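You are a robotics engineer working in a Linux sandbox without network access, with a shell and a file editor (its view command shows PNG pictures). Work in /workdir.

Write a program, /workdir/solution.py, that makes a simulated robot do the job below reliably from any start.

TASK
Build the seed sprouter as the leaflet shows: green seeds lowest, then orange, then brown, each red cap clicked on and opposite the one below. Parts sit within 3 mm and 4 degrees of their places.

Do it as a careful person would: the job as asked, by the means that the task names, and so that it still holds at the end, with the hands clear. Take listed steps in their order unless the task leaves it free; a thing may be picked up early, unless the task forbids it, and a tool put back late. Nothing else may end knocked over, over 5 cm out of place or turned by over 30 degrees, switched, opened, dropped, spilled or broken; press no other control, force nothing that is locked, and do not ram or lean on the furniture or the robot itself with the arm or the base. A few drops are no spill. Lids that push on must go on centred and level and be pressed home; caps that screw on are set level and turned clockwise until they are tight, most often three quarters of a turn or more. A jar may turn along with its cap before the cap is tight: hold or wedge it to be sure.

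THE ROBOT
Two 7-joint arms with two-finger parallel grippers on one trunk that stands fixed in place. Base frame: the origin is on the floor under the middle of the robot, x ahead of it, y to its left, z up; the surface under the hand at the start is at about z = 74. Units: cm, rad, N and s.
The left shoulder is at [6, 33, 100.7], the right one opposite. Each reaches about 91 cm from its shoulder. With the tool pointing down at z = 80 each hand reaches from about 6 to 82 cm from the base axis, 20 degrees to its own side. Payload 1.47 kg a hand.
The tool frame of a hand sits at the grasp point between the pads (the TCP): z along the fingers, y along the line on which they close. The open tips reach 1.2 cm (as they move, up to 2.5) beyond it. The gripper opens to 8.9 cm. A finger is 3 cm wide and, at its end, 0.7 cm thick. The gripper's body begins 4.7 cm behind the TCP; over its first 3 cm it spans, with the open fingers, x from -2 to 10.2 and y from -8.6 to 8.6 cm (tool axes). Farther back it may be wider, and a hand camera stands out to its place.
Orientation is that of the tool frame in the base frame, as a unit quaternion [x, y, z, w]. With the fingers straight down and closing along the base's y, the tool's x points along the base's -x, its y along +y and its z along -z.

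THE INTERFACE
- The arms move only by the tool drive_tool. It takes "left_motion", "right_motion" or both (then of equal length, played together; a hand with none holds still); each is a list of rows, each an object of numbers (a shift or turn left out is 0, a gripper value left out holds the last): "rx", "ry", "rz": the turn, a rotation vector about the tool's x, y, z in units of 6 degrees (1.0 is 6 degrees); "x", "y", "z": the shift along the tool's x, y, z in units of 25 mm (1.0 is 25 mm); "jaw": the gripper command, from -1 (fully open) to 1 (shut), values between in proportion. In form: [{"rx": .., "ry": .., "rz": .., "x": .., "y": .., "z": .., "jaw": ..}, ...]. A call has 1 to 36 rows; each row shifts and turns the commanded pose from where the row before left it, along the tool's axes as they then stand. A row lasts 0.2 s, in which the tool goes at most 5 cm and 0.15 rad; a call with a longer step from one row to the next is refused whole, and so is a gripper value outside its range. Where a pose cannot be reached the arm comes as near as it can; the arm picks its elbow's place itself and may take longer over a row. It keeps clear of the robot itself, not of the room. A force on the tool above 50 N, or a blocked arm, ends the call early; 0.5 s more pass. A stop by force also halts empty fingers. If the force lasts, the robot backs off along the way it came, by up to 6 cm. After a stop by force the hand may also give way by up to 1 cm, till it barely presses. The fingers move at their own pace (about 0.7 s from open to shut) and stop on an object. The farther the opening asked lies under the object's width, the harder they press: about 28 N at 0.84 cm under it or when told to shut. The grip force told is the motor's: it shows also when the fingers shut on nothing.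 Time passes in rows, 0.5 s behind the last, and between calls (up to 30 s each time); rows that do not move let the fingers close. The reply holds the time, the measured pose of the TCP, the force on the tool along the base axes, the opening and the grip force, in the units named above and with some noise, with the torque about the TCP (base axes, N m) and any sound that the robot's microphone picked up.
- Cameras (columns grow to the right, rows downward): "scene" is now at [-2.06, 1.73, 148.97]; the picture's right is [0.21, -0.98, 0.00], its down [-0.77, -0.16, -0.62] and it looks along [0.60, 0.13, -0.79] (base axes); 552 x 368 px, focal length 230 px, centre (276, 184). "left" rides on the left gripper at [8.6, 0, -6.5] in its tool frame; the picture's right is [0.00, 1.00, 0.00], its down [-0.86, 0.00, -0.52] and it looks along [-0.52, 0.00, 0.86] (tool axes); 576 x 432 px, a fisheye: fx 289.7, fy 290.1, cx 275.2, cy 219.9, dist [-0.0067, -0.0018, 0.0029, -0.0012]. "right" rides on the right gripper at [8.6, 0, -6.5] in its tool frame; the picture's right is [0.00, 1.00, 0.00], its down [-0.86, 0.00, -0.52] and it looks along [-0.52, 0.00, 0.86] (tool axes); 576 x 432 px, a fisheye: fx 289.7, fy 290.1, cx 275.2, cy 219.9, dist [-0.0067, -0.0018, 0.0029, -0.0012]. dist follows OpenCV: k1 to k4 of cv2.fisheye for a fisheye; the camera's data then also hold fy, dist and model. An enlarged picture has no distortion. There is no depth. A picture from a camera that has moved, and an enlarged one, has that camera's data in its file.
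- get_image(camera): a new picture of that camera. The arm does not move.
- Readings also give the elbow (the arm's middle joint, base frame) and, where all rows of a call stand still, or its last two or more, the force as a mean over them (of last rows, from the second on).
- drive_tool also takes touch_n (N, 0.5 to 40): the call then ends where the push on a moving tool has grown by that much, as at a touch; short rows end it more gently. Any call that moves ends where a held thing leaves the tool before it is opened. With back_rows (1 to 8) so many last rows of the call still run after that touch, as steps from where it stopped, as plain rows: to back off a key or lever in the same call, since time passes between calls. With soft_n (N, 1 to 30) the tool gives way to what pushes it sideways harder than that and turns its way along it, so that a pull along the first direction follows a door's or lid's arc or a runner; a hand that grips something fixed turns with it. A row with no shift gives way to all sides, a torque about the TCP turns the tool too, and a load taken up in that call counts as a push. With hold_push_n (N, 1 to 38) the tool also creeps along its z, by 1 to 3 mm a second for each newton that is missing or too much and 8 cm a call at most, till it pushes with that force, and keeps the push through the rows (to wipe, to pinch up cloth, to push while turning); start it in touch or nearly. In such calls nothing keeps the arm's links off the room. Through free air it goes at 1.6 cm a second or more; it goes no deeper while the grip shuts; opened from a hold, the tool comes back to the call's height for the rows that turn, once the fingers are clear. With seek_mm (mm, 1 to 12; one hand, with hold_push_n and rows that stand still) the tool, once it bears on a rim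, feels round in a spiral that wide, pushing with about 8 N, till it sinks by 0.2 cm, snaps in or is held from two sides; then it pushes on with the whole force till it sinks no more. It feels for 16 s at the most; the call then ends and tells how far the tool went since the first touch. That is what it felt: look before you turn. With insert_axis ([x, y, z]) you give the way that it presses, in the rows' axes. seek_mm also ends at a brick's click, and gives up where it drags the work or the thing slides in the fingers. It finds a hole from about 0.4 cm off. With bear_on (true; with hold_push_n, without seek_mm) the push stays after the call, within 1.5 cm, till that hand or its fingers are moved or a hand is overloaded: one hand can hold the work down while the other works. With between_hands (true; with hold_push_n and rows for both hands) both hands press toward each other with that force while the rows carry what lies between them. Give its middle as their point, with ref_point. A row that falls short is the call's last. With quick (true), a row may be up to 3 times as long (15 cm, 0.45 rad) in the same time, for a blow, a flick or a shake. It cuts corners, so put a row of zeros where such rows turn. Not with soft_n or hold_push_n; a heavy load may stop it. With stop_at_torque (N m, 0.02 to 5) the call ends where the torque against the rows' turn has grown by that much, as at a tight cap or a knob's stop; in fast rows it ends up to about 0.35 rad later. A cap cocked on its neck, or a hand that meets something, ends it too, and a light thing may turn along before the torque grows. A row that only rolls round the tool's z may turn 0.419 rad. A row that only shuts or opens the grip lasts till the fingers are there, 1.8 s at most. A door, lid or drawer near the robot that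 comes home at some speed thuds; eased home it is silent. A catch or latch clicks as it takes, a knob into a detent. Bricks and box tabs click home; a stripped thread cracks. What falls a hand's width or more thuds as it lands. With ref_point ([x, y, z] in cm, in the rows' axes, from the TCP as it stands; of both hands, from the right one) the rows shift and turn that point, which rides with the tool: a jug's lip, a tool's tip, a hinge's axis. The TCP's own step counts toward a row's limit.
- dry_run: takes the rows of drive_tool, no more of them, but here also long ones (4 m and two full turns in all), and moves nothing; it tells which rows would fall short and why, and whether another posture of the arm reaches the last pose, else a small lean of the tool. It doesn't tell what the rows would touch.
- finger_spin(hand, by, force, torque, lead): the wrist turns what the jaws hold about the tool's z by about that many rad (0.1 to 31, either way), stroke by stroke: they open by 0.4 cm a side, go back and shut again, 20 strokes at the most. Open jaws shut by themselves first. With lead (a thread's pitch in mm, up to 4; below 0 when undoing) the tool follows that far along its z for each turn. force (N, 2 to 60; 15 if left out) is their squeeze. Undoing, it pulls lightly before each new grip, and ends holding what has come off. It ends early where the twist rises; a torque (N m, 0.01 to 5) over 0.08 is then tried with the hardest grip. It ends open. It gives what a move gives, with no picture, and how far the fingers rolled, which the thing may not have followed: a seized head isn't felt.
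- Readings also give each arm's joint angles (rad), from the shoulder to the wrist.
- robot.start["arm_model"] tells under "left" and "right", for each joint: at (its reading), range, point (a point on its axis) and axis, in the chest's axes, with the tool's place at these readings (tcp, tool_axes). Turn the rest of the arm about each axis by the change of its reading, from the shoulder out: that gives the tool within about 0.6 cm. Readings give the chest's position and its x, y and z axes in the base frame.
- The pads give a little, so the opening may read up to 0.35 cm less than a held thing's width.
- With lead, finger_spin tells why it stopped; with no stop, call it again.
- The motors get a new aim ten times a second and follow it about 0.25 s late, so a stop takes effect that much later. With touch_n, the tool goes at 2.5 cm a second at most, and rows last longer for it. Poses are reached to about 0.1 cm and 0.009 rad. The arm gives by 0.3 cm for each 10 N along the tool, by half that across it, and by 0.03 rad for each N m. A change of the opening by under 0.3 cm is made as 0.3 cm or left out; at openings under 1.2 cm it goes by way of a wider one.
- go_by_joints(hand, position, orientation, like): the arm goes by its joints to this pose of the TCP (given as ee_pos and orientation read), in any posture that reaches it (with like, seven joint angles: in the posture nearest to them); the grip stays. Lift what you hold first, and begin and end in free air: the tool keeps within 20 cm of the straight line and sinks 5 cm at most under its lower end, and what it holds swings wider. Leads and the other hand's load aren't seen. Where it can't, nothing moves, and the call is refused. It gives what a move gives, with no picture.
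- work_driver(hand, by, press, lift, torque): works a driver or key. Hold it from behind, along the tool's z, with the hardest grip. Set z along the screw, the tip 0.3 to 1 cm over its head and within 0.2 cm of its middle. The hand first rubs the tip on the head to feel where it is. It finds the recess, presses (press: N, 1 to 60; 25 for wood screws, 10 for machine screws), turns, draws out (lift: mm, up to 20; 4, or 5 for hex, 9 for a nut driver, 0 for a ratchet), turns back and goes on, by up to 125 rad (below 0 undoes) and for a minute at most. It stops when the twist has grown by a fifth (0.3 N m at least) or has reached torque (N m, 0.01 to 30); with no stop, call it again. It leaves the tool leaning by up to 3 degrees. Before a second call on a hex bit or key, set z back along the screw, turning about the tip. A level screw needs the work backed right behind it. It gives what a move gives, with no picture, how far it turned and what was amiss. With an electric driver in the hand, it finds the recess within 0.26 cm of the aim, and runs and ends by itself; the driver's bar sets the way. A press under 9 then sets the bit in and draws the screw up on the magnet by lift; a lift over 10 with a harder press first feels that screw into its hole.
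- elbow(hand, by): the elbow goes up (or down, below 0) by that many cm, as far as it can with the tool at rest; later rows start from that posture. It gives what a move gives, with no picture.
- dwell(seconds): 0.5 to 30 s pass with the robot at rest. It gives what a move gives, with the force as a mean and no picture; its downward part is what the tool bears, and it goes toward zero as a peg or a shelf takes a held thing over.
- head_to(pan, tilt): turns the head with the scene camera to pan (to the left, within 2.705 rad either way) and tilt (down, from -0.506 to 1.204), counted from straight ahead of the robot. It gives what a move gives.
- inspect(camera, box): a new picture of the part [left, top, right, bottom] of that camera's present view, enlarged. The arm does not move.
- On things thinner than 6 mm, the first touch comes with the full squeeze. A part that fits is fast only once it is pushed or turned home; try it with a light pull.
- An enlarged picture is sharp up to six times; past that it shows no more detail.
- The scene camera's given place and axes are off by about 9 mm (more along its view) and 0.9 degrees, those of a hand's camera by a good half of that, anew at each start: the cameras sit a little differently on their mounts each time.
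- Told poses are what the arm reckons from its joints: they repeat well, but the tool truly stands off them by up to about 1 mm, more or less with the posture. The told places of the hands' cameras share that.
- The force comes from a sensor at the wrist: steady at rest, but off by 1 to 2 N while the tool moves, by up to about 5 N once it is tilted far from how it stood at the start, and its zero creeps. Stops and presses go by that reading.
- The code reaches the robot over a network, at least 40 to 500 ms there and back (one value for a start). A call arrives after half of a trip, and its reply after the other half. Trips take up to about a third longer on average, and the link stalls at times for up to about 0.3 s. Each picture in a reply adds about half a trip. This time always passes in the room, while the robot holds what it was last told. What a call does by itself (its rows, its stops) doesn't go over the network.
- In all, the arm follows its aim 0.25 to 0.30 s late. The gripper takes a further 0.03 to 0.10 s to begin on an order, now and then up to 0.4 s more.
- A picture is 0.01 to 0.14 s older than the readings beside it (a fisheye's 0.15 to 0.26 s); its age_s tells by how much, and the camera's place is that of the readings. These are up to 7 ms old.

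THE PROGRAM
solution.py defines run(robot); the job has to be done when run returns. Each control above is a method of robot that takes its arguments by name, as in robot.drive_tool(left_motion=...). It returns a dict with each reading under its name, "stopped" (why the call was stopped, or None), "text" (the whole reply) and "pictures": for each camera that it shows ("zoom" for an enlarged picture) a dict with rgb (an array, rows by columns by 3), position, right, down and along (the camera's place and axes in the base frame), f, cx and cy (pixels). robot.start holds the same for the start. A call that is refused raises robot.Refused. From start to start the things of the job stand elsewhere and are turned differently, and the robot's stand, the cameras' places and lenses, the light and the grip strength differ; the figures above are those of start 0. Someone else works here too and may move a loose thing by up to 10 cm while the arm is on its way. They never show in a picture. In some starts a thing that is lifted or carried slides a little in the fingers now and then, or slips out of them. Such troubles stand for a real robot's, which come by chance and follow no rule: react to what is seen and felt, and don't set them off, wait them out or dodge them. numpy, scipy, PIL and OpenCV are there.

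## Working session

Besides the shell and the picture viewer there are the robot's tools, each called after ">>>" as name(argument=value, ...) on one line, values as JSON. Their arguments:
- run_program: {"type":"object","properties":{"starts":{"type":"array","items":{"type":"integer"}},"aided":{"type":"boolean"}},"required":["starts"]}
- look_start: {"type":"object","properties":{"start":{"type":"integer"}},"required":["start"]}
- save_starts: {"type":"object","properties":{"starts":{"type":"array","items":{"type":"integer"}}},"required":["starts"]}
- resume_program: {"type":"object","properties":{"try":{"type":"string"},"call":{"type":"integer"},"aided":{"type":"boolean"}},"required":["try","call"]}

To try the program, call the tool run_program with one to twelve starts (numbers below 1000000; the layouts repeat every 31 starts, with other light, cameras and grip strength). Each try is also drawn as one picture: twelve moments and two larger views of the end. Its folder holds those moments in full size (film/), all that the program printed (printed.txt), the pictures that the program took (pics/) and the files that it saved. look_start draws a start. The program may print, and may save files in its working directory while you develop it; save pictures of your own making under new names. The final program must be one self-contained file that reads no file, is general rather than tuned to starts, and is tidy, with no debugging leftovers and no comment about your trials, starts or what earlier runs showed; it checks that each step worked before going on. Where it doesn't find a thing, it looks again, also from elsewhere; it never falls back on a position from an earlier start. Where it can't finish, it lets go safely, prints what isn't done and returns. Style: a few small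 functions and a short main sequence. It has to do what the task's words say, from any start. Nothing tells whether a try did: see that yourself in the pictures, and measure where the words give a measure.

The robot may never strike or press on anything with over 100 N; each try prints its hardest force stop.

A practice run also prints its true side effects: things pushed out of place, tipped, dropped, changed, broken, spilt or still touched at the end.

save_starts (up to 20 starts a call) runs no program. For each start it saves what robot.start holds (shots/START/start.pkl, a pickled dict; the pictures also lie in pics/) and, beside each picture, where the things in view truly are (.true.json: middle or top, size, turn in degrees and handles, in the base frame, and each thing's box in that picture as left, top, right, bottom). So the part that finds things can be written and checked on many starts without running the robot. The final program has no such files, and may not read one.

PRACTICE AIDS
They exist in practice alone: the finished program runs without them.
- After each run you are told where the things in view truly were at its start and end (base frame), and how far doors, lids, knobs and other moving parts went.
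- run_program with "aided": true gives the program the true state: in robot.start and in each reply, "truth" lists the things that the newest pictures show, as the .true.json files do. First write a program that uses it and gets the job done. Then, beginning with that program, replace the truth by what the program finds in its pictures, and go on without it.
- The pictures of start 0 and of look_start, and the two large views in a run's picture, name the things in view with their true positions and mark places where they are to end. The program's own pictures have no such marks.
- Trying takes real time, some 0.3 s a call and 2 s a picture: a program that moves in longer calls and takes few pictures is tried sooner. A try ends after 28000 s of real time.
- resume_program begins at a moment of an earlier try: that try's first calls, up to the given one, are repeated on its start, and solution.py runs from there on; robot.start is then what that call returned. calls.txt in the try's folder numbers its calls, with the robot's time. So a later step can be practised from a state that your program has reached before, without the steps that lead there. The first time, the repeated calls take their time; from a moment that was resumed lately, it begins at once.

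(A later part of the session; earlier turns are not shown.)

```bash
cd /workdir && cat > ev.sh <<'E'
#!/bin/sh
# ev.sh run a b width
grep -v -e press -e ' low ' runs/$1/log.txt | awk -v a=$2 -v b=$3 '($1>=a && $1<=b)' | grep -e PLANTED -e MISHAP -e 'inspect = [a-z]' -e 'rake =' -e 'restage = F' -e install -e '~ drive' -e 'study = [a-z]' | grep -v -e 'TEST plant' -e snap | sed -e 's/  */ /g' -e 's/< //' | cut -c1-${4:-105} | uniq -f1
E
chmod +x ev.sh; ./ev.sh 017_start14 79 800; echo; ./ev.sh 017_start41 75 1020 | head -60
```

```text
 79 inspect = tier(58.90 8.48 80.13 | 75.9 -0.0 -0.2) err[ 0.1 -0.02 -0.07] -0.1 tt0
 79 > install cap None
 84 study = cap(56.26 -17.56 75.73 | -30.3 89.4 0.0) err[-0.04 -0.16 0.03] -0.3 tt90
 111 study = cap(38.90 -1.71 75.58 | -20.0 0.0 0.0) err[-0. -0.01 0.38] 36.0 tt0
 123 ~ PLANTED cap [-3.8 4.4]
 127 inspect = cap(54.92 4.84 79.41 | -133.5 90.0 0.0) err[-0.08 -0.16 -0.09] -0.5 tt88
 139 rake = True
 143 inspect = cap(55.21 5.13 79.43 | 47.4 90.0 0.0) err[ 0.01 -0.07 -0.07] -0.6 tt88
 155 rake = True
 159 inspect = cap(55.48 5.46 79.42 | 37.8 90.2 0.0) err[-0.02 -0.04 -0.08] -0.2 tt88
 171 rake = True
 175 inspect = cap(55.55 5.47 79.43 | -146.3 90.4 0.0) err[-0.05 -0.13 -0.07] -0.3 tt90
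 186 ~ drive_tool stopped in row 10 (left hand): the force on the tool passed its limit at 50 N (the read
 187 rake = True
 191 inspect = cap(55.63 5.50 79.42 | -149.1 90.2 0.0) err[-0.07 -0.1 -0.08] -0.1 tt90
 203 rake = True
 207 inspect = cap(55.96 6.00 79.42 | 23.4 90.2 0.0) err[ 0.06 -0.1 -0.08] -0.6 tt89
 223 ~ PLANTED cap [-4.4 -4.4]
 227 inspect = cap(61.43 4.41 79.71 | 128.6 2.2 0.0) err[ 0.13 0.01 -0.09] 30.6 tt0
 239 rake = True
 243 inspect = cap(60.68 5.74 79.72 | 120.1 4.0 0.0) err[ 0.08 -0.06 -0.08] 22.1 tt0
 254 ~ drive_tool None heard: thud
 255 ~ PLANTED cap [-2.78 7.3 ]
 265 study = cap(41.68 1.47 74.78 | 174.4 88.8 0.0) err[-0.02 -0.03 -0.12] -0.6 tt88
 293 study = cap(38.74 -4.20 75.58 | -17.1 0.0 0.0) err[0.04 0. 0.38] 20.9 tt0
 315 inspect = cap(59.78 11.89 79.71 | -100.1 4.8 0.0) err[ 0.08 0.09 -0.29] 18.9 tt0
 331 inspect = cap(59.73 11.86 79.71 | -100.7 4.7 0.0) err[ 0.03 0.06 -0.09] 18.3 tt0
 331 > install grid green
 334 study = grid:green(51.71 -6.80 76.03 | 92.6 -0.3 0.0) err[ 0.11 -0. -0.07] 0.6 tt0
 346 ~ PLANTED grid [ 0.38 -0.99]
 349 inspect = grid:green(60.00 6.97 78.55 | 28.9 0.4 -0.3) err[-0.1 -1.63 -5.25] -0.1 tt0
 354 !! MISHAP take the left arm fell short
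 357 inspect = grid:green(60.14 6.76 78.43 | 33.5 -0.1 0.4) err[-1.16 -0.04 -5.37] 0.5 tt0
 362 !! MISHAP take the left arm fell short
 366 inspect = grid:green(59.94 7.09 80.50 | -144.3 -0.1 0.0) err[-0.76 -0.01 -3.3 ] -0.3 tt0
 375 !! MISHAP take the fingers met something on their way to the grid
 378 inspect = grid:green(59.44 7.19 78.42 | 35.6 0.0 0.6) err[-1.26 -0.01 -5.38] -0.4 tt0
 383 !! MISHAP take the left arm fell short
 387 inspect = grid:green(62.71 7.50 78.52 | -147.8 -0.9 -1.0) err[ 1.91 0.1 -5.28] 0.2 tt0
 390 restage = False
 393 inspect = grid:green(60.89 6.21 80.46 | -148.0 0.1 0.5) err[ 0.09 -1.19 -3.34] -0.0 tt0
 402 !! MISHAP take the fingers met something on their way to the grid
 405 inspect = grid:green(62.27 7.11 80.54 | -149.2 0.2 -0.3) err[ 0.67 0.71 -3.26] -0.2 tt0
 409 !! MISHAP take the grid is no longer where it was seen
 412 inspect = grid:green(61.74 5.01 80.40 | -149.0 0.0 0.7) err[ 0.14 -1.39 -3.4 ] 0.0 tt0
 419 !! MISHAP take the grid is no longer where it was seen
 422 inspect = grid:green(60.47 6.32 78.37 | 30.7 -0.4 0.9) err[-1.13 -0.08 -5.43] -0.3 tt0
 429 !! MISHAP take the left arm fell short
 431 ~ drive_tool stopped in row 5 (left hand): the held thing left the tool
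 431 !! MISHAP inspect the left arm was stopped: stopped in row 5 (left hand): the held thing left the to
 434 inspect = grid:green(58.38 3.50 80.51 | -149.6 -0.1 0.3) err[-0.22 -1.5 -3.29] 0.4 tt0
 437 restage = False
 440 inspect = grid:green(59.72 4.27 80.63 | -149.4 0.1 -1.3) err[ 1.12 -0.73 -3.17] 0.6 tt0
 443 restage = False
 446 inspect = grid:green(58.71 5.04 83.72 | -149.6 -0.3 0.1) err[ 0.11 0.04 -0.08] 0.4 tt0
 458 ~ PLANTED grid [ 2.42 -0.83]
 461 inspect = grid:green(59.40 10.34 78.45 | 83.1 -0.4 0.4) err[-1. -0.56 -5.35] 0.1 tt0
 468 !! MISHAP take the grid is no longer where it was seen
 471 inspect = grid:green(59.40 10.37 78.50 | 83.2 -0.3 -0.2) err[-1. -0.53 -5.3 ] 0.2 tt0
 479 !! MISHAP take the left arm fell short
 483 inspect = grid:green(58.81 9.13 78.49 | 1.0 -0.2 -0.5) err[-0.99 -0.87 -5.31] -0.0 tt0
 486 restage = False
 489 inspect = grid:green(58.82 9.18 78.53 | 1.1 -0.2 -0.8) err[-0.98 -0.82 -5.27] 0.1 tt0
 496 !! MISHAP take the grid is no longer where it was seen
 499 inspect = grid:green(59.28 9.45 80.47 | -179.2 -0.6 -0.1) err[-0.52 -0.55 -3.33] -0.2 tt0
 510 !! MISHAP take the fingers met something on their way to the grid
 520 study = grid:orange(68.63 -8.91 75.99 | -89.9 -0.0 0.0) err[-0.07 -0.11 -0.11] 0.1 tt0
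 523 study = grid:brown(68.59 -27.43 76.00 | -73.2 0.2 -0.3) err[-0.01 -0.13 -0.1 ] -0.2 tt0
 577 study = grid:brown(68.67 -27.48 76.03 | -73.2 0.1 -0.0) err[ 0.07 -0.18 -0.07] -0.2 tt0
 580 study = grid:orange(68.71 -8.95 76.09 | -90.0 -0.1 -0.0) err[ 0.01 -0.15 -0.01] 0.0 tt0
 608 study = grid:orange(68.70 -8.96 76.07 | -89.9 0.1 0.3) err[-0. -0.16 -0.03] 0.1 tt0
 636 study = grid:brown(68.54 -27.44 75.97 | -73.2 0.1 -0.1) err[-0.06 -0.14 -0.13] -0.2 tt0
 639 study = grid:orange(68.64 -8.96 75.99 | -89.9 -0.2 0.1) err[-0.06 -0.16 -0.11] 0.1 tt0
 692 study = grid:brown(68.54 -27.43 76.00 | -73.2 0.2 -0.2) err[-0.06 -0.13 -0.1 ] -0.2 tt0
 695 study = grid:orange(68.63 -8.92 75.97 | -89.9 -0.0 -0.1) err[-0.07 -0.12 -0.13] 0.1 tt0
 741 inspect = grid:green(58.82 8.64 79.56 | 76.0 -0.1 -0.2) err[ 0.72 -1.06 -3.64] -41.0 tt38
 750 !! MISHAP take the fingers met something on their way to the grid
 761 study = grid:orange(68.62 -8.94 76.00 | -89.9 -0.2 -0.1) err[-0.08 -0.14 -0.1 ] 0.1 tt0
 764 study = grid:brown(68.55 -27.42 75.97 | -73.2 0.0 -0.2) err[-0.05 -0.12 -0.13] -0.2 tt0

 77 study = cap(51.51 1.90 75.87 | -1.8 89.0 0.0) err[ 0.01 -0.1 0.17] -0.8 tt90
 104 study = cap(39.16 -2.23 75.58 | 78.2 0.0 0.0) err[-0.04 -0.13 0.38] 42.2 tt0
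 116 ~ PLANTED cap [4.4 3.8]
 120 inspect = cap(59.09 26.26 79.43 | 126.6 88.9 0.0) err[-0.01 -0.24 -0.07] -1.4 tt89
 132 !! MISHAP take the fingers met something on their way to the cap
 136 inspect = cap(59.09 26.40 79.44 | 127.0 88.8 0.0) err[-0.01 -0.1 -0.06] -1.0 tt89
 148 !! MISHAP take the fingers met something on their way to the cap
 152 inspect = cap(59.06 26.35 79.44 | 126.9 88.8 0.0) err[-0.04 -0.15 -0.06] -0.1 tt89
 166 ~ drive_tool None heard: thud
 167 ~ PLANTED cap [-7.3 3.07]
 177 study = cap(58.63 42.25 75.74 | 74.4 88.7 0.0) err[ 0.03 -0.15 0.04] 0.4 tt88
 192 ~ PLANTED cap [1.07 4.4 ]
 196 inspect = cap(54.43 30.49 79.45 | -109.9 88.6 0.0) err[ 0.03 -0.01 -0.05] -0.9 tt88
 224 study = cap(59.09 -4.17 75.91 | 145.8 89.2 0.0) err[-0.01 -0.07 0.21] 0.8 tt90
 251 study = cap(40.89 2.95 74.84 | 160.1 88.9 0.0) err[-0.01 -0.05 -0.06] -0.9 tt88
 278 study = cap(41.02 -5.16 75.59 | -26.3 0.0 0.0) err[ 0.02 -0.06 0.39] -32.3 tt0
 288 ~ drive_tool stopped in row 14 (left hand): the held thing left the tool heard: thud
 288 !! MISHAP fit_in the cap slipped out of the fingers
 292 inspect = cap(55.95 25.47 79.44 | -95.6 89.7 0.0) err[-0.05 -0.13 -0.06] 0.4 tt88
 304 !! MISHAP take the fingers met something on their way to the cap
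 308 inspect = cap(55.98 25.40 79.43 | -95.5 89.3 0.0) err[-0.02 -0.3 -0.07] 0.5 tt88
 320 !! MISHAP take the fingers met something on their way to the cap
 324 inspect = cap(56.01 25.61 79.43 | -95.6 90.5 0.0) err[ 0.01 -0.09 -0.07] 0.4 tt88
 336 !! MISHAP take the fingers met something on their way to the cap
 340 inspect = cap(55.97 25.60 79.47 | -95.4 89.8 0.0) err[-0.03 -0.2 -0.03] 0.6 tt88
 352 !! MISHAP take the fingers met something on their way to the cap
 356 inspect = cap(56.00 25.57 79.42 | -95.5 89.3 0.0) err[-0. -0.23 -0.08] 0.5 tt88
 368 !! MISHAP take the fingers met something on their way to the cap
 372 inspect = cap(56.01 25.79 79.43 | -95.7 90.5 0.0) err[ 0.01 -0.11 -0.07] 0.3 tt88
 385 !! MISHAP take the fingers met something on their way to the cap
 389 inspect = cap(55.98 25.82 79.43 | -95.6 89.8 0.0) err[-0.02 -0.18 -0.07] 0.4 tt88
 401 !! MISHAP take the fingers met something on their way to the cap
 405 inspect = cap(56.02 25.80 79.42 | -95.6 89.3 0.0) err[-0.08 -0.2 -0.08] 0.4 tt88
 417 !! MISHAP take the fingers met something on their way to the cap
 421 inspect = cap(56.05 26.00 79.42 | -95.7 90.7 0.0) err[-0.05 -0.1 -0.08] 1.3 tt88
 434 !! MISHAP take the fingers met something on their way to the cap
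 438 inspect = cap(56.03 26.00 79.44 | -95.8 90.1 0.0) err[-0.07 -0.2 -0.06] 1.2 tt88
 450 !! MISHAP take the fingers met something on their way to the cap
 454 inspect = cap(56.06 26.01 79.44 | -95.9 89.6 0.0) err[-0.04 -0.19 -0.06] 1.1 tt88
 466 !! MISHAP take the fingers met something on their way to the cap
 470 inspect = cap(56.08 26.21 79.43 | -96.1 90.9 0.0) err[-0.02 -0.09 -0.07] 0.9 tt88
 498 study = cap(51.10 0.22 76.12 | -58.5 0.0 0.0) err[-0. -0.08 0.12] -6.5 tt0
 502 !! MISHAP take the cap is no longer where it was seen
 512 study = cap(52.39 5.70 76.07 | 7.4 0.0 0.0) err[-0.01 -0.1 0.07] -37.6 tt0
 534 inspect = cap(57.65 25.01 79.73 | 85.3 4.3 0.0) err[-0.05 -0.19 -0.27] 39.3 tt0
 548 inspect = cap(57.64 25.01 79.75 | 83.2 4.1 0.0) err[-0.06 -0.19 -0.05] 37.2 tt0
 548 > install grid green
 551 study = grid:green(49.18 14.13 76.10 | 100.5 0.0 0.1) err[ 0.08 -0.07 -0. ] -0.5 tt0
 563 ~ PLANTED grid [-2.29 -1.98]
 566 inspect = grid:green(57.68 28.47 79.53 | 0.6 0.6 0.9) err[ 1.98 -2.33 -4.27] 7.6 tt0
 570 !! MISHAP take the grid is no longer where it was seen
 573 inspect = grid:green(54.50 30.40 80.40 | 173.4 2.0 0.5) err[-1.2 -0.4 -3.4] 0.4 tt0
 577 !! MISHAP take the grid is no longer where it was seen
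 580 inspect = grid:green(53.67 30.13 78.20 | 83.2 -0.2 -1.4) err[-2.03 -0.67 -5.6 ] 0.2 tt0
 583 restage = False
 586 inspect = grid:green(53.72 30.12 78.28 | 83.3 0.2 -1.2) err[-1.98 -0.68 -5.52] 0.3 tt0
 589 restage = False
 592 inspect = grid:green(53.76 30.13 78.41 | 83.3 0.1 -1.2) err[-1.94 -0.67 -5.39] 0.3 tt0
 595 restage = False
 598 inspect = grid:green(53.76 30.16 78.38 | 83.3 0.3 -1.2) err[-1.94 -0.64 -5.42] 0.3 tt0
```

```bash
cd /workdir && sl(){ grep -v -e press -e ' low ' runs/$1/log.txt | awk -v a=$2 -v b=$3 '($1>=a && $1<=b)' | grep -v scan | cut -c1-${4:-165}; echo; }; sl 017_start14 127 143; sl 017_start14 176 187 400; grep -h -B5 'passed its limit' runs/017_start39/log.txt | cut -c1-200; ./ev.sh 017_start37 70 1440 | grep -n -e grid | head -30
```

```text
 127  < inspect = cap(54.92 4.84 79.41 | -133.5 90.0 0.0) err[-0.08 -0.16 -0.09] -0.5 tt88
 127  < plan = None
 130   < plan = None
 130   < plan = None
 130   < plan = None
 131    < plan = left grip[ -3.   -0.5   0.3 -90.   60.7  90. ] goal[ 56.8   6.8  79.4 -26.3  89.9 107.1]
 134    fit KNOWN cap(55.13 5.20 79.19 | -133.6 90.0 0.0) err[ 0.13  0.2  -0.31] -0.6 tt88 share 0.51 step [ 0.2   0.36 -0.22 -0.14  0.01 -0.01]
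 137    < feel [55.4  6.2 82.2 75.7  0.   0. ] = 0.57 off [ 0.1  -0.04] F [ 0.3 -0.2 -0.1]
 138    hook None off [0.09 0.13 0.23] F [-0.1  0.1  5.2]
 139   < rake = True
 139  < restage = True
 143  < inspect = cap(55.21 5.13 79.43 | 47.4 90.0 0.0) err[ 0.01 -0.07 -0.07] -0.6 tt88
 143  < plan = None

 178   < plan = None
 178   < plan = None
 178   < plan = None
 179    < plan = left grip[ -3.   -1.1   1.5 -90.2 -42.1  90.5] goal[  57.8    6.9   79.4   49.4   89.6 -164.4]
 182    fit KNOWN cap(55.46 5.55 79.10 | -146.5 90.3 0.0) err[-0.14 -0.05 -0.4 ] -0.5 tt90 share 0.83 step [-0.09  0.08 -0.33 -0.2   0.02 -0.01]
 185    < feel [ 54.6   6.3  82.1 165.7  -0.    0. ] = 0.71 off [0.06 0.01] F [ 0.4 -0.3  0. ]
 186    ~ drive_tool stopped in row 10 (left hand): the force on the tool passed its limit at 50 N (the readings are from after the stop); the commanded pose is now the measured one
 186    hook stopped in row 10 (left hand): the force on the tool passed  off [-0.51 -0.2   0.1 ] F [0.3 0.  0.6]
 187   < rake = True
 187  < restage = True

 416  < inspect = grid:green(59.23 16.82 78.55 | -126.7 0.4 0.0) err[-1.17 -0.38 -5.25] 0.3 tt0
 416  < plan = None
 419   < scan (44, 4) = (left, view) c51,-9 c47,-20 go70,-1 gb73,-18 l69,35 t53,50 t69,54
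 420   < plan = left grip[ -0.   -0.3   3.5 -90.   12.    0. ] goal[ 38.   18.1  74.4 143.3   0.4   0. ]
 423    fit KNOWN grid:green(59.38 16.94 77.97 | -128.0 0.4 0.1) err[-1.82 -0.76 -5.83] 0.0 tt0 share 0.57 step [ 0.15  0.12 -0.58 -1.25 -0.06 -0.02]
 425    ~ drive_tool stopped in row 3 (left hand): the force on the tool passed its limit at 50 N (the readings are from after the stop)
 425    !! MISHAP take the left arm was stopped: stopped in row 3 (left hand): the force on the tool passed its limit at 50 N (the readings are from after the stop); the commanded pose is now the meas
38: 433 > install grid green
39: 436 study = grid:green(52.74 9.45 76.07 | 83.8 0.3 -0.1) err[ 0.04 0.05 -0.03] -0.2 tt0
40: 448 ~ PLANTED grid [ 0.43 -0.97]
41: 457 study = grid:orange(68.75 6.26 76.12 | -90.0 -0.0 0.1) err[0.05 0.06 0.02] 0.0 tt0
42: 461 study = grid:brown(65.94 -8.69 76.19 | 171.0 0.3 -0.1) err[0.24 0.01 0.09] 0.0 tt0
43: 507 inspect = grid:green(57.78 22.63 80.50 | -177.9 0.1 0.0) err[ 0.08 -0.87 -1.3 ] 0.1 tt21
44: 516 !! MISHAP take the fingers met something on their way to the grid
45: 525 study = grid:orange(68.75 6.22 76.09 | -89.9 -0.1 0.0) err[ 0.05 0.02 -0.01] 0.1 tt0
46: 529 study = grid:brown(65.91 -8.65 76.18 | 171.0 0.1 -0.1) err[0.21 0.05 0.08] -0.0 tt0
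47: 575 inspect = grid:green(57.36 22.62 80.50 | -178.0 -0.1 0.6) err[-0.34 -0.78 -1.3 ] -0.0 tt21
48: 579 !! MISHAP take the grid is no longer where it was seen
49: 582 inspect = grid:green(57.35 22.59 80.46 | -177.8 0.1 0.6) err[-0.35 -0.81 -1.34] 0.2 tt21
50: 591 !! MISHAP take the fingers met something on their way to the grid
51: 594 inspect = grid:green(57.37 22.64 80.49 | -178.0 -0.2 0.5) err[-0.33 -0.86 -1.31] -0.0 tt21
52: 603 !! MISHAP take the fingers met something on their way to the grid
53: 606 inspect = grid:green(57.29 22.78 80.46 | -178.0 0.1 0.5) err[-0.31 -0.82 -1.34] -0.0 tt21
54: 615 !! MISHAP take the fingers met something on their way to the grid
55: 624 study = grid:orange(68.75 6.24 76.09 | -90.0 -0.2 0.0) err[ 0.05 0.04 -0.01] -0.0 tt0
56: 628 study = grid:brown(65.84 -8.63 76.16 | 170.9 0.1 -0.2) err[0.14 0.07 0.06] -0.1 tt0
57: 674 inspect = grid:green(57.63 23.36 80.63 | -177.5 0.7 1.1) err[ 0.03 -0.54 -0.77] 0.5 tt17
58: 678 !! MISHAP take the grid is no longer where it was seen
59: 687 study = grid:orange(68.75 6.28 76.09 | -90.0 -0.1 0.1) err[ 0.05 0.08 -0.01] 0.0 tt0
60: 691 study = grid:brown(65.93 -8.67 76.18 | 170.9 0.2 0.1) err[0.23 0.03 0.08] -0.1 tt0
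61: 744 study = grid:brown(65.82 -8.64 76.06 | 170.9 0.1 -0.2) err[ 0.12 0.06 -0.04] -0.1 tt0
62: 747 study = grid:orange(68.82 6.28 76.02 | -90.1 -0.0 -0.0) err[ 0.12 0.08 -0.08] -0.1 tt0
63: 793 inspect = grid:green(57.65 23.39 80.70 | -177.4 0.9 1.3) err[ 0.05 -0.51 -0.7 ] 0.6 tt17
64: 805 ~ PLANTED grid [0.17 2.02]
65: 808 inspect = grid:green(60.15 22.24 80.46 | -127.3 0.1 0.6) err[ 0.45 -1.16 -3.34] -0.3 tt0
66: 812 !! MISHAP take the grid is no longer where it was seen
67: 815 inspect = grid:green(58.40 23.05 78.42 | 52.4 -0.0 0.7) err[-1.3 -0.35 -5.38] -0.6 tt0
```

```bash
cd /workdir && wc -l src/*.py dev.py && cat mk.sh && cat src/a_vision.py
```

```text
  437 src/a_vision.py
  157 src/c_arm.py
  495 src/d_cell.py
  125 dev.py
 1214 total
#!/bin/sh
cd /workdir; cat src/a_vision.py src/c_arm.py src/d_cell.py > final.py
if [ "$1" = final ]; then cp final.py solution.py; else cat final.py dev.py > solution.py; fi
python3 -c "import ast;ast.parse(open('solution.py').read())"; wc -l final.py
"""Builds the seed sprouter on its drip bowl: three times tier, cap and grid, then the lid.

The left hand does all the fitting. What it cannot fit as it lies is first set down afresh by
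either hand: far parts are brought nearer and lying caps are stood upright.

Lengths are in cm, angles in degrees. A part's frame sits in the middle of its underside, with x
toward its stem or hole. A hand's frame sits at the TCP, with z up the wrist and x away from the
camera. A box is a frame with a low and a high corner in it.
"""
from collections import namedtuple
from contextlib import suppress
from itertools import product

import cv2
import numpy as np
from numpy.linalg import inv, norm
from scipy.ndimage import binary_fill_holes, gaussian_filter1d, median_filter
from scipy.optimize import least_squares
from scipy.spatial.transform import Rotation

Part = namedtuple('Part', 'kind frame seeds', defaults=[None])
# skirt and edge are the heights of the outline on the sides turned to and away from the camera.
Shape = namedtuple('Shape', 'colour size skirt edge height')
SHAPES = {'bowl': Shape('white', 12.0, 4.38, 4.38, 4.5),
          'tier': Shape('green', 12.05, 0.65, 4.42, 4.6),
          'grid': Shape('white', 11.12, 0.3, 0.3, 2.6),
          'lid': Shape('white', 12.0, 0.88, 0.88, 3.2),
          'cap': Shape('red', 1.8, 0.0, 2.3, 2.4)}
CAP_PROFILE = [(0.83, 0), (0.895, 0.06), (0.895, 2.11), (0.83, 2.2), (0.52, 2.35), (0.3, 2.39), (0, 2.4)]
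TABLE, BOARD = 74.0, 74.8
FOOT = 0.6                  # depth to which a tier or the lid plugs into the rim below
FLOOR = 0.72                # height of a tier's floor
STEM, STEM_TOP = 3.4, 2.23  # the stem's distance from the middle, and its height
TIP = 2.5                   # reach of nearly shut fingers beyond the TCP
CAMERA = np.array([-8.6, 0, 6.5])
CAMERA_AXES = np.array([[0, 1, 0], [0.855, 0, 0.518], [0.518, 0, -0.855]])
HOVER = 6.5                 # height at which a hand comes to and leaves its work
SIGHT = 23                  # radius round the camera's foot in which things are told apart

# Doubt in a pose (x, y, z, yaw, tilt, roll) before it is fitted to a picture.
LOOSE = np.array([3, 3, 0.7, 8, 1.5, 1.5])
KNOWN = np.array([0.3, 0.3, 0.3, 3, 0.3, 0.3])
HELD = np.array([0.3, 0.1, 0.3, 4, 3, 1])


class Mishap(Exception):
    """Something did not go as planned."""


# ---------------------------------------------------------------- geometry

def frame(x=0, y=0, z=0, yaw=0, tilt=0, roll=0):
    out = np.eye(4)
    out[:3, :3] = Rotation.from_euler('ZYX', [yaw, tilt, roll], degrees=True).as_matrix()
    out[:3, 3] = x, y, z
    return out


def pose_of(matrix):
    return np.r_[matrix[:3, 3], Rotation.from_matrix(matrix[:3, :3]).as_euler('ZYX', degrees=True)]


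def apply(matrix, points):
    return np.asarray(points, float) @ matrix[:3, :3].T + matrix[:3, 3]


def raised(matrix, by):
    return frame(z=by) @ matrix


def heading(vector):
    return np.degrees(np.arctan2(vector[1], vector[0]))


def lean(matrix):
    return np.degrees(np.arccos(np.clip(matrix[2, 2], -1, 1)))


def middle(part):
    return apply(part.frame, [0, 0, SHAPES[part.kind].height / 2])


def is_upset(part):
    return part.kind == 'cap' and lean(part.frame) > 45


def is_lying(part):
    return is_upset(part) and lean(part.frame) < 135


def upright(part):
    return part._replace(frame=frame(*part.frame[:3, 3], heading(part.frame[:, 0])))


def nearest_turn(part, like):
    """The square part, with its frame turned by quarters to face as like does."""
    turns = [part.frame @ frame(yaw=90 * k) for k in range(4)]
    return part._replace(frame=max(turns, key=lambda turn: turn[:, 0] @ like.frame[:, 0]))


def apart(a, b):
    return norm(np.subtract(a[:2], b[:2]))


def ring(radius, z, count=24):
    angle = np.arange(count) * 2 * np.pi / count
    return np.c_[radius * np.cos(angle), radius * np.sin(angle), np.full(count, z)]


def sheet(xs, ys, z):
    x, y = np.meshgrid(xs, ys)
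    return np.stack([x, y, np.full_like(x, z, float)], -1)


def block(matrix, half, low, high):
    return matrix, np.array([-half, -half, low]), np.array([half, half, high])


def boxes_of(part):
    """A part's body, and the knob of a grid or lid."""
    shape = SHAPES[part.kind]
    return [block(part.frame, shape.size / 2, 0, shape.edge + 0.15), block(part.frame, 0.9, 0, shape.height)]


def finger_boxes(hand, opening):
    boxes = [(hand, np.array([-2, -opening / 2 - 4.5, 4.6]), np.array([2, opening / 2 + 4.5, 12]))]
    for (thick, low, high), side in product([(0.9, -TIP, 0), (1.6, -0.5, 2.5), (4.5, 1.8, 4.7)], (1, -1)):
        near, far = sorted([side * opening / 2, side * (opening / 2 + thick)])
        boxes.append((hand, np.array([-1.5, near, low]), np.array([1.5, far, high])))
    return boxes


def points_in(boxes):
    spans = [[np.linspace(a, b, int((b - a) / 1.6) + 2) for a, b in zip(low, high)] for _, low, high in boxes]
    return np.vstack([apply(box[0], list(product(*span))) for box, span in zip(boxes, spans)])


def gap(points, boxes):
    """The least distance between points and boxes; below 0 where they overlap."""
    least = np.inf
    for matrix, low, high in boxes:
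        local = apply(inv(matrix), points)
        beyond = np.maximum(low - local, local - high)
        least = min(least, np.min(norm(np.maximum(beyond, 0), axis=-1) + np.minimum(beyond.max(-1), 0)))
    return least


def hides(box, eye, points):
    start = apply(inv(box[0]), eye)
    ray = apply(inv(box[0]), points) - start + 1e-9
    a, b = (box[1] - 0.2 - start) / ray, (box[2] + 0.2 - start) / ray
    return np.maximum(np.minimum(a, b).max(-1), 0) < np.minimum(np.maximum(a, b).min(-1), 1)


# ---------------------------------------------------------------- pictures

class View:
    """A hand camera's picture. mount: how the camera sits off its told place. blinds: boxes in the way."""

    def __init__(self, picture, mount, blinds=()):
        self.picture, self.mount, self.blinds = picture, mount, blinds
        self.axes = np.array([picture['right'], picture['down'], picture['along']], float)
        self.place = np.array(picture['position'], float)
        self.eye = self.place + mount[:3] @ self.axes
        rgb = picture['rgb'].astype(np.float32)
        r, g, b = np.moveaxis(rgb, -1, 0)
        white = (r + g + 2 * b) / 4
        self.layers = {'rgb': rgb, 'white': white, 'green': (2 * g - r - b) / 6,
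                       'red': 100 * blur((r - g) / (r + g + 16), 1),
                       'ridge': cv2.morphologyEx(blur(white, 0.7), cv2.MORPH_TOPHAT, np.ones((7, 7)))}

    def project(self, points, mount=None):
        mount, pic = self.mount if mount is None else mount, self.picture
        turn = Rotation.from_rotvec(mount[3:], degrees=True).as_matrix()
        ray = ((points - self.place) @ self.axes.T - mount[:3]) @ turn
        if pic.get('model') == 'fisheye':
            radius = np.hypot(ray[..., 0], ray[..., 1]) + 1e-9
            angle = np.arctan2(radius, ray[..., 2])
            scale = angle * np.polyval([*pic['dist'][::-1], 1], np.minimum(angle, 1.2) ** 2) / radius
        else:
            scale = 1 / np.maximum(ray[..., 2], 1e-3)
        return ray[..., :2] * scale[..., None] * [pic['f'], pic.get('fy', pic['f'])] + [pic['cx'], pic['cy']]

    def sees(self, points):
        pixel, ray = self.project(points), points - self.eye
        inside = np.all((pixel > 2) & (pixel < np.array(self.layers['red'].shape[::-1]) - 3), -1)
        inside &= ray @ self.axes[2] > 0.53 * norm(ray, axis=-1)
        for box in self.blinds:
            inside &= ~hides(box, self.eye, points)
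        return inside

    def read(self, layer, pixels):
        return cv2.remap(self.layers[layer], pixels.astype(np.float32), None, cv2.INTER_LINEAR)

    def sample(self, layer, points):
        return self.read(layer, self.project(points))

    def pixel_size(self, point):
        return norm(point - self.eye) / self.picture['f']

    def ground(self, z, half=SIGHT + 7, cell=0.25):
        """A square sheet of points at height z round the camera's foot."""
        axis = np.arange(-half, half + 0.01, cell)
        return sheet(self.eye[0] + axis, self.eye[1] + axis, z)


def blur(image, sigma):
    return cv2.GaussianBlur(image, (0, 0), sigma)


def soften(residual, softness):
    """Residuals whose squares grow only slowly beyond softness, so that stray ones do little harm."""
    return np.sign(residual) * softness * np.sqrt(np.log1p((residual / softness) ** 2))


def trace_side(view, part, quarter, reach):
    """The straight edge near one side of an outline: model points, pixels, normals, samples in view."""
    shape, turn = SHAPES[part.kind], frame(yaw=90 * quarter)
    side, along, half = part.frame @ turn, np.linspace(-0.45, 0.45, 36) * shape.size, shape.size / 2
    height = shape.skirt if apply(inv(side), view.eye)[0] > half else shape.edge
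    model = sheet([half], along, height)[:, 0]
    step = view.pixel_size(apply(side, model[18])) / 3
    count = int(reach / step) + 9
    strip = sheet(half + np.arange(-count, count + 1) * step, along, height)
    nearby = [view.sample(shape.colour, apply(side, strip + [0, d, 0])) for d in np.linspace(-0.4, 0.4, 7)]
    profile = np.sort(nearby, 0)[-2:].mean(0)   # leaves out the seeds
    seen = view.sees(apply(side, strip))
    fall = (np.roll(profile, 2, 1) - np.roll(profile, -2, 1)) * np.roll(seen, 4, 1) * np.roll(seen, -4, 1)
    ends, rows = np.arange(8, 2 * count - 7, 1 + count // 40), np.arange(len(along))[:, None]
    lines = np.rint(np.linspace(*np.meshgrid(ends, ends), len(along))).astype(int).reshape(len(along), -1)
    score = (fall / (abs(fall) + 10))[rows, lines].sum(0)
    line = lines[:, np.argmax(score * (1 - 0.3 * (abs(lines - count) / count).mean(0)))]
    peak = line - 4 + fall[rows, line[:, None] + np.arange(-4, 5)].argmax(1)
    before, top, after = fall[rows, peak[:, None] + [-2, 0, 2]].T
    shift = np.clip((before - after) / np.minimum(before - 2 * top + after, -1e-6), -1.5, 1.5)
    found = model + np.outer((peak + shift - count) * step, [1, 0, 0])
    pixels = view.project(apply(side, found))
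    tangent = view.project(apply(side, found + [0, 0.1, 0])) - pixels
    normals = tangent[:, ::-1] * [1, -1] / norm(tangent, axis=1, keepdims=True)
    good = (median_filter(fall[rows[:, 0], line], 9) > 2) & (top > 2) & (abs(peak - line) < 4)
    return apply(turn, model)[good], pixels[good], normals[good], seen[rows[:, 0], line]


def trace_cap(view, cap, reach):
    """As trace_side, for the whole outline of a cap in an enlarged picture."""
    model = np.vstack([ring(radius, z, 48) for radius, z in CAP_PROFILE])
    pixels = view.project(apply(cap.frame, model))
    hull = cv2.convexHull(pixels.astype(np.float32), returnPoints=False)[:, 0]
    hull = np.append(hull, hull[0])
    run = np.append(0, np.cumsum(norm(np.diff(pixels[hull], axis=0), axis=1)))
    model = np.transpose([np.interp(np.arange(72) * run[-1] / 72, run, axis) for axis in model[hull].T])
    pixels = view.project(apply(cap.frame, model))
    tangent = np.roll(pixels, -1, 0) - np.roll(pixels, 1, 0)
    normals = tangent[:, ::-1] * [1, -1] / norm(tangent, axis=1, keepdims=True)
    span = reach / view.pixel_size(middle(cap)) + 7
    probes = pixels[:, None] + np.arange(-span, span, 0.5)[:, None] * normals[:, None]
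    fall = -gaussian_filter1d(view.read('red', probes), 3, order=1)
    good = fall.max(1) > 0.8
    return model[good], probes[np.arange(72), fall.argmax(1)][good], normals[good] / 3, np.ones(72)


def trace(view, part, reach):
    if part.kind == 'cap':
        return trace_cap(view, part, reach)
    return [np.concatenate(column) for column in zip(*(trace_side(view, part, k, reach) for k in range(4)))]


def misfit(view, edges, matrix, mount=None):
    return ((view.project(apply(matrix, edges[0]), mount) - edges[1]) * edges[2]).sum(1)


def fit(view, part, doubt, about=None):
    """Fits a part's outline by shifts and turns along the axes of about. Gives it and the share of outline found."""
    about, step, fitted = frame(*middle(part)) if about is None else about, np.zeros(6), part

    def moved(step):
        return about @ frame(*step) @ inv(about) @ part.frame
    for reach, softness in ((0.8, 3.0), (0.4, 2.0), (0.15, 1.0), (0.02, 0.5)):
        edges = trace(view, fitted, reach)
        if len(edges[0]) < 25:
            return part, 0.0
        step = least_squares(lambda s: np.r_[soften(misfit(view, edges, moved(s)), softness), s / doubt],
                             step, x_scale=doubt, max_nfev=15).x
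        fitted = part._replace(frame=moved(step))
    return fitted, (abs(misfit(view, edges, fitted.frame)) < 0.8).sum() / max(edges[3].sum(), 45)


def slopes_of(view, layer, points):
    """Direction of the edges in a top view, as vectors of at most unit length."""
    slope = np.dstack(np.gradient(blur(view.sample(layer, points), 0.8))[::-1])
    return (slope * (view.sees(points) / (norm(slope, axis=-1) + 1.5))[..., None]).astype(np.float32)


def square_guesses(view, kind, base, half):
    """Places at height base where the view shows a square outline of this kind's size."""
    shape, ground = SHAPES[kind], view.ground(base, half)
    layer = 'ridge' if kind == 'bowl' else shape.colour
    slopes = [slopes_of(view, layer, ground + [0, 0, z]) for z in (shape.skirt, shape.edge)]
    size, cells = ground.shape[:2], shape.size / 0.25
    facing = np.arange(size[0]) > size[0] / 2
    best, best_yaw = np.full(size, -1, np.float32), np.zeros(size)
    for yaw in range(0, 90, 3):
        sides = []
        for quarter in range(4):
            warp = cv2.getRotationMatrix2D(((size[0] - 1) / 2,) * 2, yaw + 90 * quarter, 1)
            low, high = (cv2.warpAffine(cv2.transform(slope, warp[:1, :2]), warp, size) for slope in slopes)
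            band = cv2.dilate(cv2.blur(np.where(facing, low, high), (1, int(0.9 * cells) | 1)), np.ones((1, 3)))
            sides.append(cv2.warpAffine(np.roll(band, round(cells / 2), 1), cv2.invertAffineTransform(warp), size))
        score = 0.7 * np.mean(sides, 0) + 0.3 * np.min(sides, 0)
        best_yaw[score > best], best = yaw, np.maximum(score, best)
    peaks = np.argwhere((best > 0.3) & (best == cv2.dilate(best, np.ones((17, 17)))))
    peaks = sorted(map(tuple, peaks), key=lambda peak: -best[peak])[:7]
    return [Part(kind, frame(*ground[peak], best_yaw[peak])) for peak in peaks]


def greenness(rgb):
    return np.mean(rgb[..., 1] > 1.1 * rgb[..., ::2].max(-1))


def looks_like(view, part):
    """What an outline holds: (kind, colour of the seeds)."""
    edge, axis = SHAPES[part.kind].edge, np.arange(-5, 5.01, 0.125)
    points, radius = apply(part.frame, sheet(axis, axis, edge)), np.hypot(*np.meshgrid(axis, axis))
    seen, rgb = view.sees(points), view.sample('rgb', points)
    across = sheet([5.45, 5.86, 6.3], axis, edge)
    rims = np.array([view.sample('rgb', apply(part.frame @ frame(yaw=90 * k), across)) for k in range(4)])
    if seen.mean() < 0.6:
        return None, None
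    if greenness(rgb[seen]) > 0.8 or part.kind == 'tier' and greenness(rims[:, :, 1]) > 0.7:
        return 'tier', None
    grey = rgb.mean(-1) + 1
    if np.median(abs(grey / blur(grey, 3) - 1)[seen & (radius > 4.4)]) > 0.055:
        inside = rgb[seen & (radius > 4.6)]
        tones = np.array_split(inside[np.argsort(inside[:, 1])], 4)
        red_loss, green_loss, _ = 1 - tones[0].mean(0) / tones[-1].mean(0)
        return 'grid', ('green' if red_loss > green_loss else 'brown' if red_loss > 0.76 * green_loss else 'orange')
    spokes = view.sample('white', apply(part.frame, [ring(r, edge, 120) for r in (3.0, 3.4, 3.8)]))
    spokes = np.median(spokes.mean(0).reshape(12, 10), 0)
    if spokes[[9, 0, 1]].min() < 0.8 * spokes[3:8].mean():
        return 'lid', None
    ridged = [np.median(rim[:, 1] / rim[:, ::2].max(1)) > 1.05 for rim in rims @ [0.25, 0.25, 0.5] + 1]
    return ('bowl' if sum(ridged) >= 3 else None), None


def outlines(view, kind, base, half):
    """The outlines of one kind's size at about the height base, the plainest first."""
    fitted = [fit(view, guess, LOOSE) for guess in square_guesses(view, kind, base, half)]
    return [part for part, share in sorted(fitted, key=lambda pair: -pair[1])
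            if share > 0.6 and abs(part.frame[2, 3] - base) < 2 and apart(middle(part), view.eye) < half - 7]


def find_squares(view, kind, base, half=SIGHT + 7):
    found = []
    for part in outlines(view, kind, base, half):
        seen, seeds = looks_like(view, part)
        if seen == kind and all(apart(middle(part), middle(other)) > 9 for other in found):
            found.append(part._replace(seeds=seeds))
    return found


def find_caps(view, base, half=SIGHT):
    """Rough places of cap-sized red patches at about the height base."""
    points = view.ground(base + 1, half, 0.125)
    r, g, b = cv2.split(view.sample('rgb', points))
    mask = (r - g - 1.5 * np.maximum(g - b, 0) > 0.3 * r + 4) & view.sees(points)
    count, labels = cv2.connectedComponents(cv2.erode(binary_fill_holes(mask).astype(np.uint8), np.ones((5, 5))))
    patches = [points[labels == label] for label in range(1, count)]
    return [Part('cap', frame(*patch.mean(0)[:2], base)) for patch in patches if 0.6 < len(patch) / 64 < 9]


def bore_agrees(view, cap):
    """Whether the upper end of a cap that does not lie shows the dark bore just when it should."""
    upside_down = lean(cap.frame) > 90
    end = 0 if upside_down else 2.35
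    bore, brim = view.sample('rgb', apply(cap.frame, [ring(0.25, end), ring(0.68, end)]))[..., 0].mean(1)
    return is_lying(cap) or (bore < 0.75 * brim) == upside_down


def cap_pose(view, guess):
    """Whether a cap stands, lies, or rests on the top or the slope of its dome. None if it is no cap."""
    ways = [(0, 0), (0, 180), *product(range(0, 360, 45), (90, 153))]
    tries = [guess._replace(frame=frame(*middle(guess), *way) @ frame(z=-1.2)) for way in ways]
    fits = [fit(view, cap, LOOSE * [1, 1, 1, 8, 1, 1]) for cap in tries]
    cap, share = max(fits, key=lambda pair: pair[1] * bore_agrees(view, pair[0]))
    return cap if share > 0.6 else None


def kerbs_by(view, cap):
    """The edge of a board, which is bluer than the table, as a box, if the cap lies on the table beside one."""
    offsets = np.array([ring(radius, 0, 90) for radius in np.arange(0.8, 5, 0.1)])
    rgb = blur(view.sample('rgb', offsets + [*middle(cap)[:2], BOARD]), 1) + 1
    blueness, light = rgb[..., 2] / rgb[..., 0], rgb[..., 1] > np.percentile(rgb[..., 1], 75)
    board = offsets[blueness > 1.14 * np.median(blueness[light])]
    if middle(cap)[2] > BOARD + 0.45 or len(board) < 100:
        return []
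    toward = frame(*middle(cap)[:2], TABLE, heading(board.mean(0)))
    return [(toward, np.array([np.percentile(board @ toward[:3, 0], 1) - 0.35, -4, -5]), np.array([6, 4, 0.7]))]


def spottiness(patch):
    """How strongly a patch shows round spots; straight edges do not count."""
    (yy, yx), (xy, xx) = map(np.gradient, np.gradient(blur(patch, 1.5)))
    return np.sqrt(np.maximum(xx * yy - xy * yx, 0)).mean()


def faced(view, part):
    """The part with its x turned toward its stem or hole. None if the view does not show it plainly."""
    if part.kind not in ('tier', 'grid'):
        return part
    turns = [part.frame @ frame(yaw=90 * k) for k in range(4)]
    axis, height = np.linspace(-0.6, 0.6, 17), STEM_TOP if part.kind == 'tier' else SHAPES['grid'].edge
    patches = [view.sample('rgb', apply(turn, sheet(STEM + axis, axis, height))).mean(-1) for turn in turns]
    spots = np.array([spottiness(patch) for patch in patches]) + 0.01
    marks = spots if part.kind == 'tier' else 1 / spots
    return part._replace(frame=turns[marks.argmax()]) if marks.max() > 1.5 * np.sort(marks)[-2] else None


def bare_spots(view, radius):
    """Points with nothing but one even surface within radius, each with its brightness."""
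    points = view.ground(TABLE, SIGHT, 0.5)
    tone = np.log(blur(view.sample('rgb', points), 0.8) + 10)
    even = (norm(np.gradient(tone, axis=(0, 1)), axis=0).max(-1) < 0.05) & view.sees(points)
    room = cv2.distanceTransform(np.pad(even, 1).astype(np.uint8), cv2.DIST_L2, 5)[1:-1, 1:-1] * 0.5
    return [(points[i, j], np.exp(tone[i, j].mean()) / 255)
            for i, j in np.argwhere(room > radius) if i % 5 == 0 and j % 5 == 0]


def solve_mount(sightings):
    """The camera's mount that makes several (view, part) of one square part agree. None if none does."""
    edges, first = [trace(view, part, 0.02) for view, part in sightings], sightings[0][1].frame

    def errors(x):
        return np.concatenate([misfit(view, found, first @ frame(*x[6:]), x[:6])
                               for (view, _), found in zip(sightings, edges)])
    rough = least_squares(lambda x: np.r_[errors(x), x], np.zeros(12)).x
    fine = least_squares(lambda x: np.r_[soften(errors(x), 0.5), x], rough).x
    return fine[:6] if np.percentile(abs(errors(fine)), 80) < 0.8 else None
```

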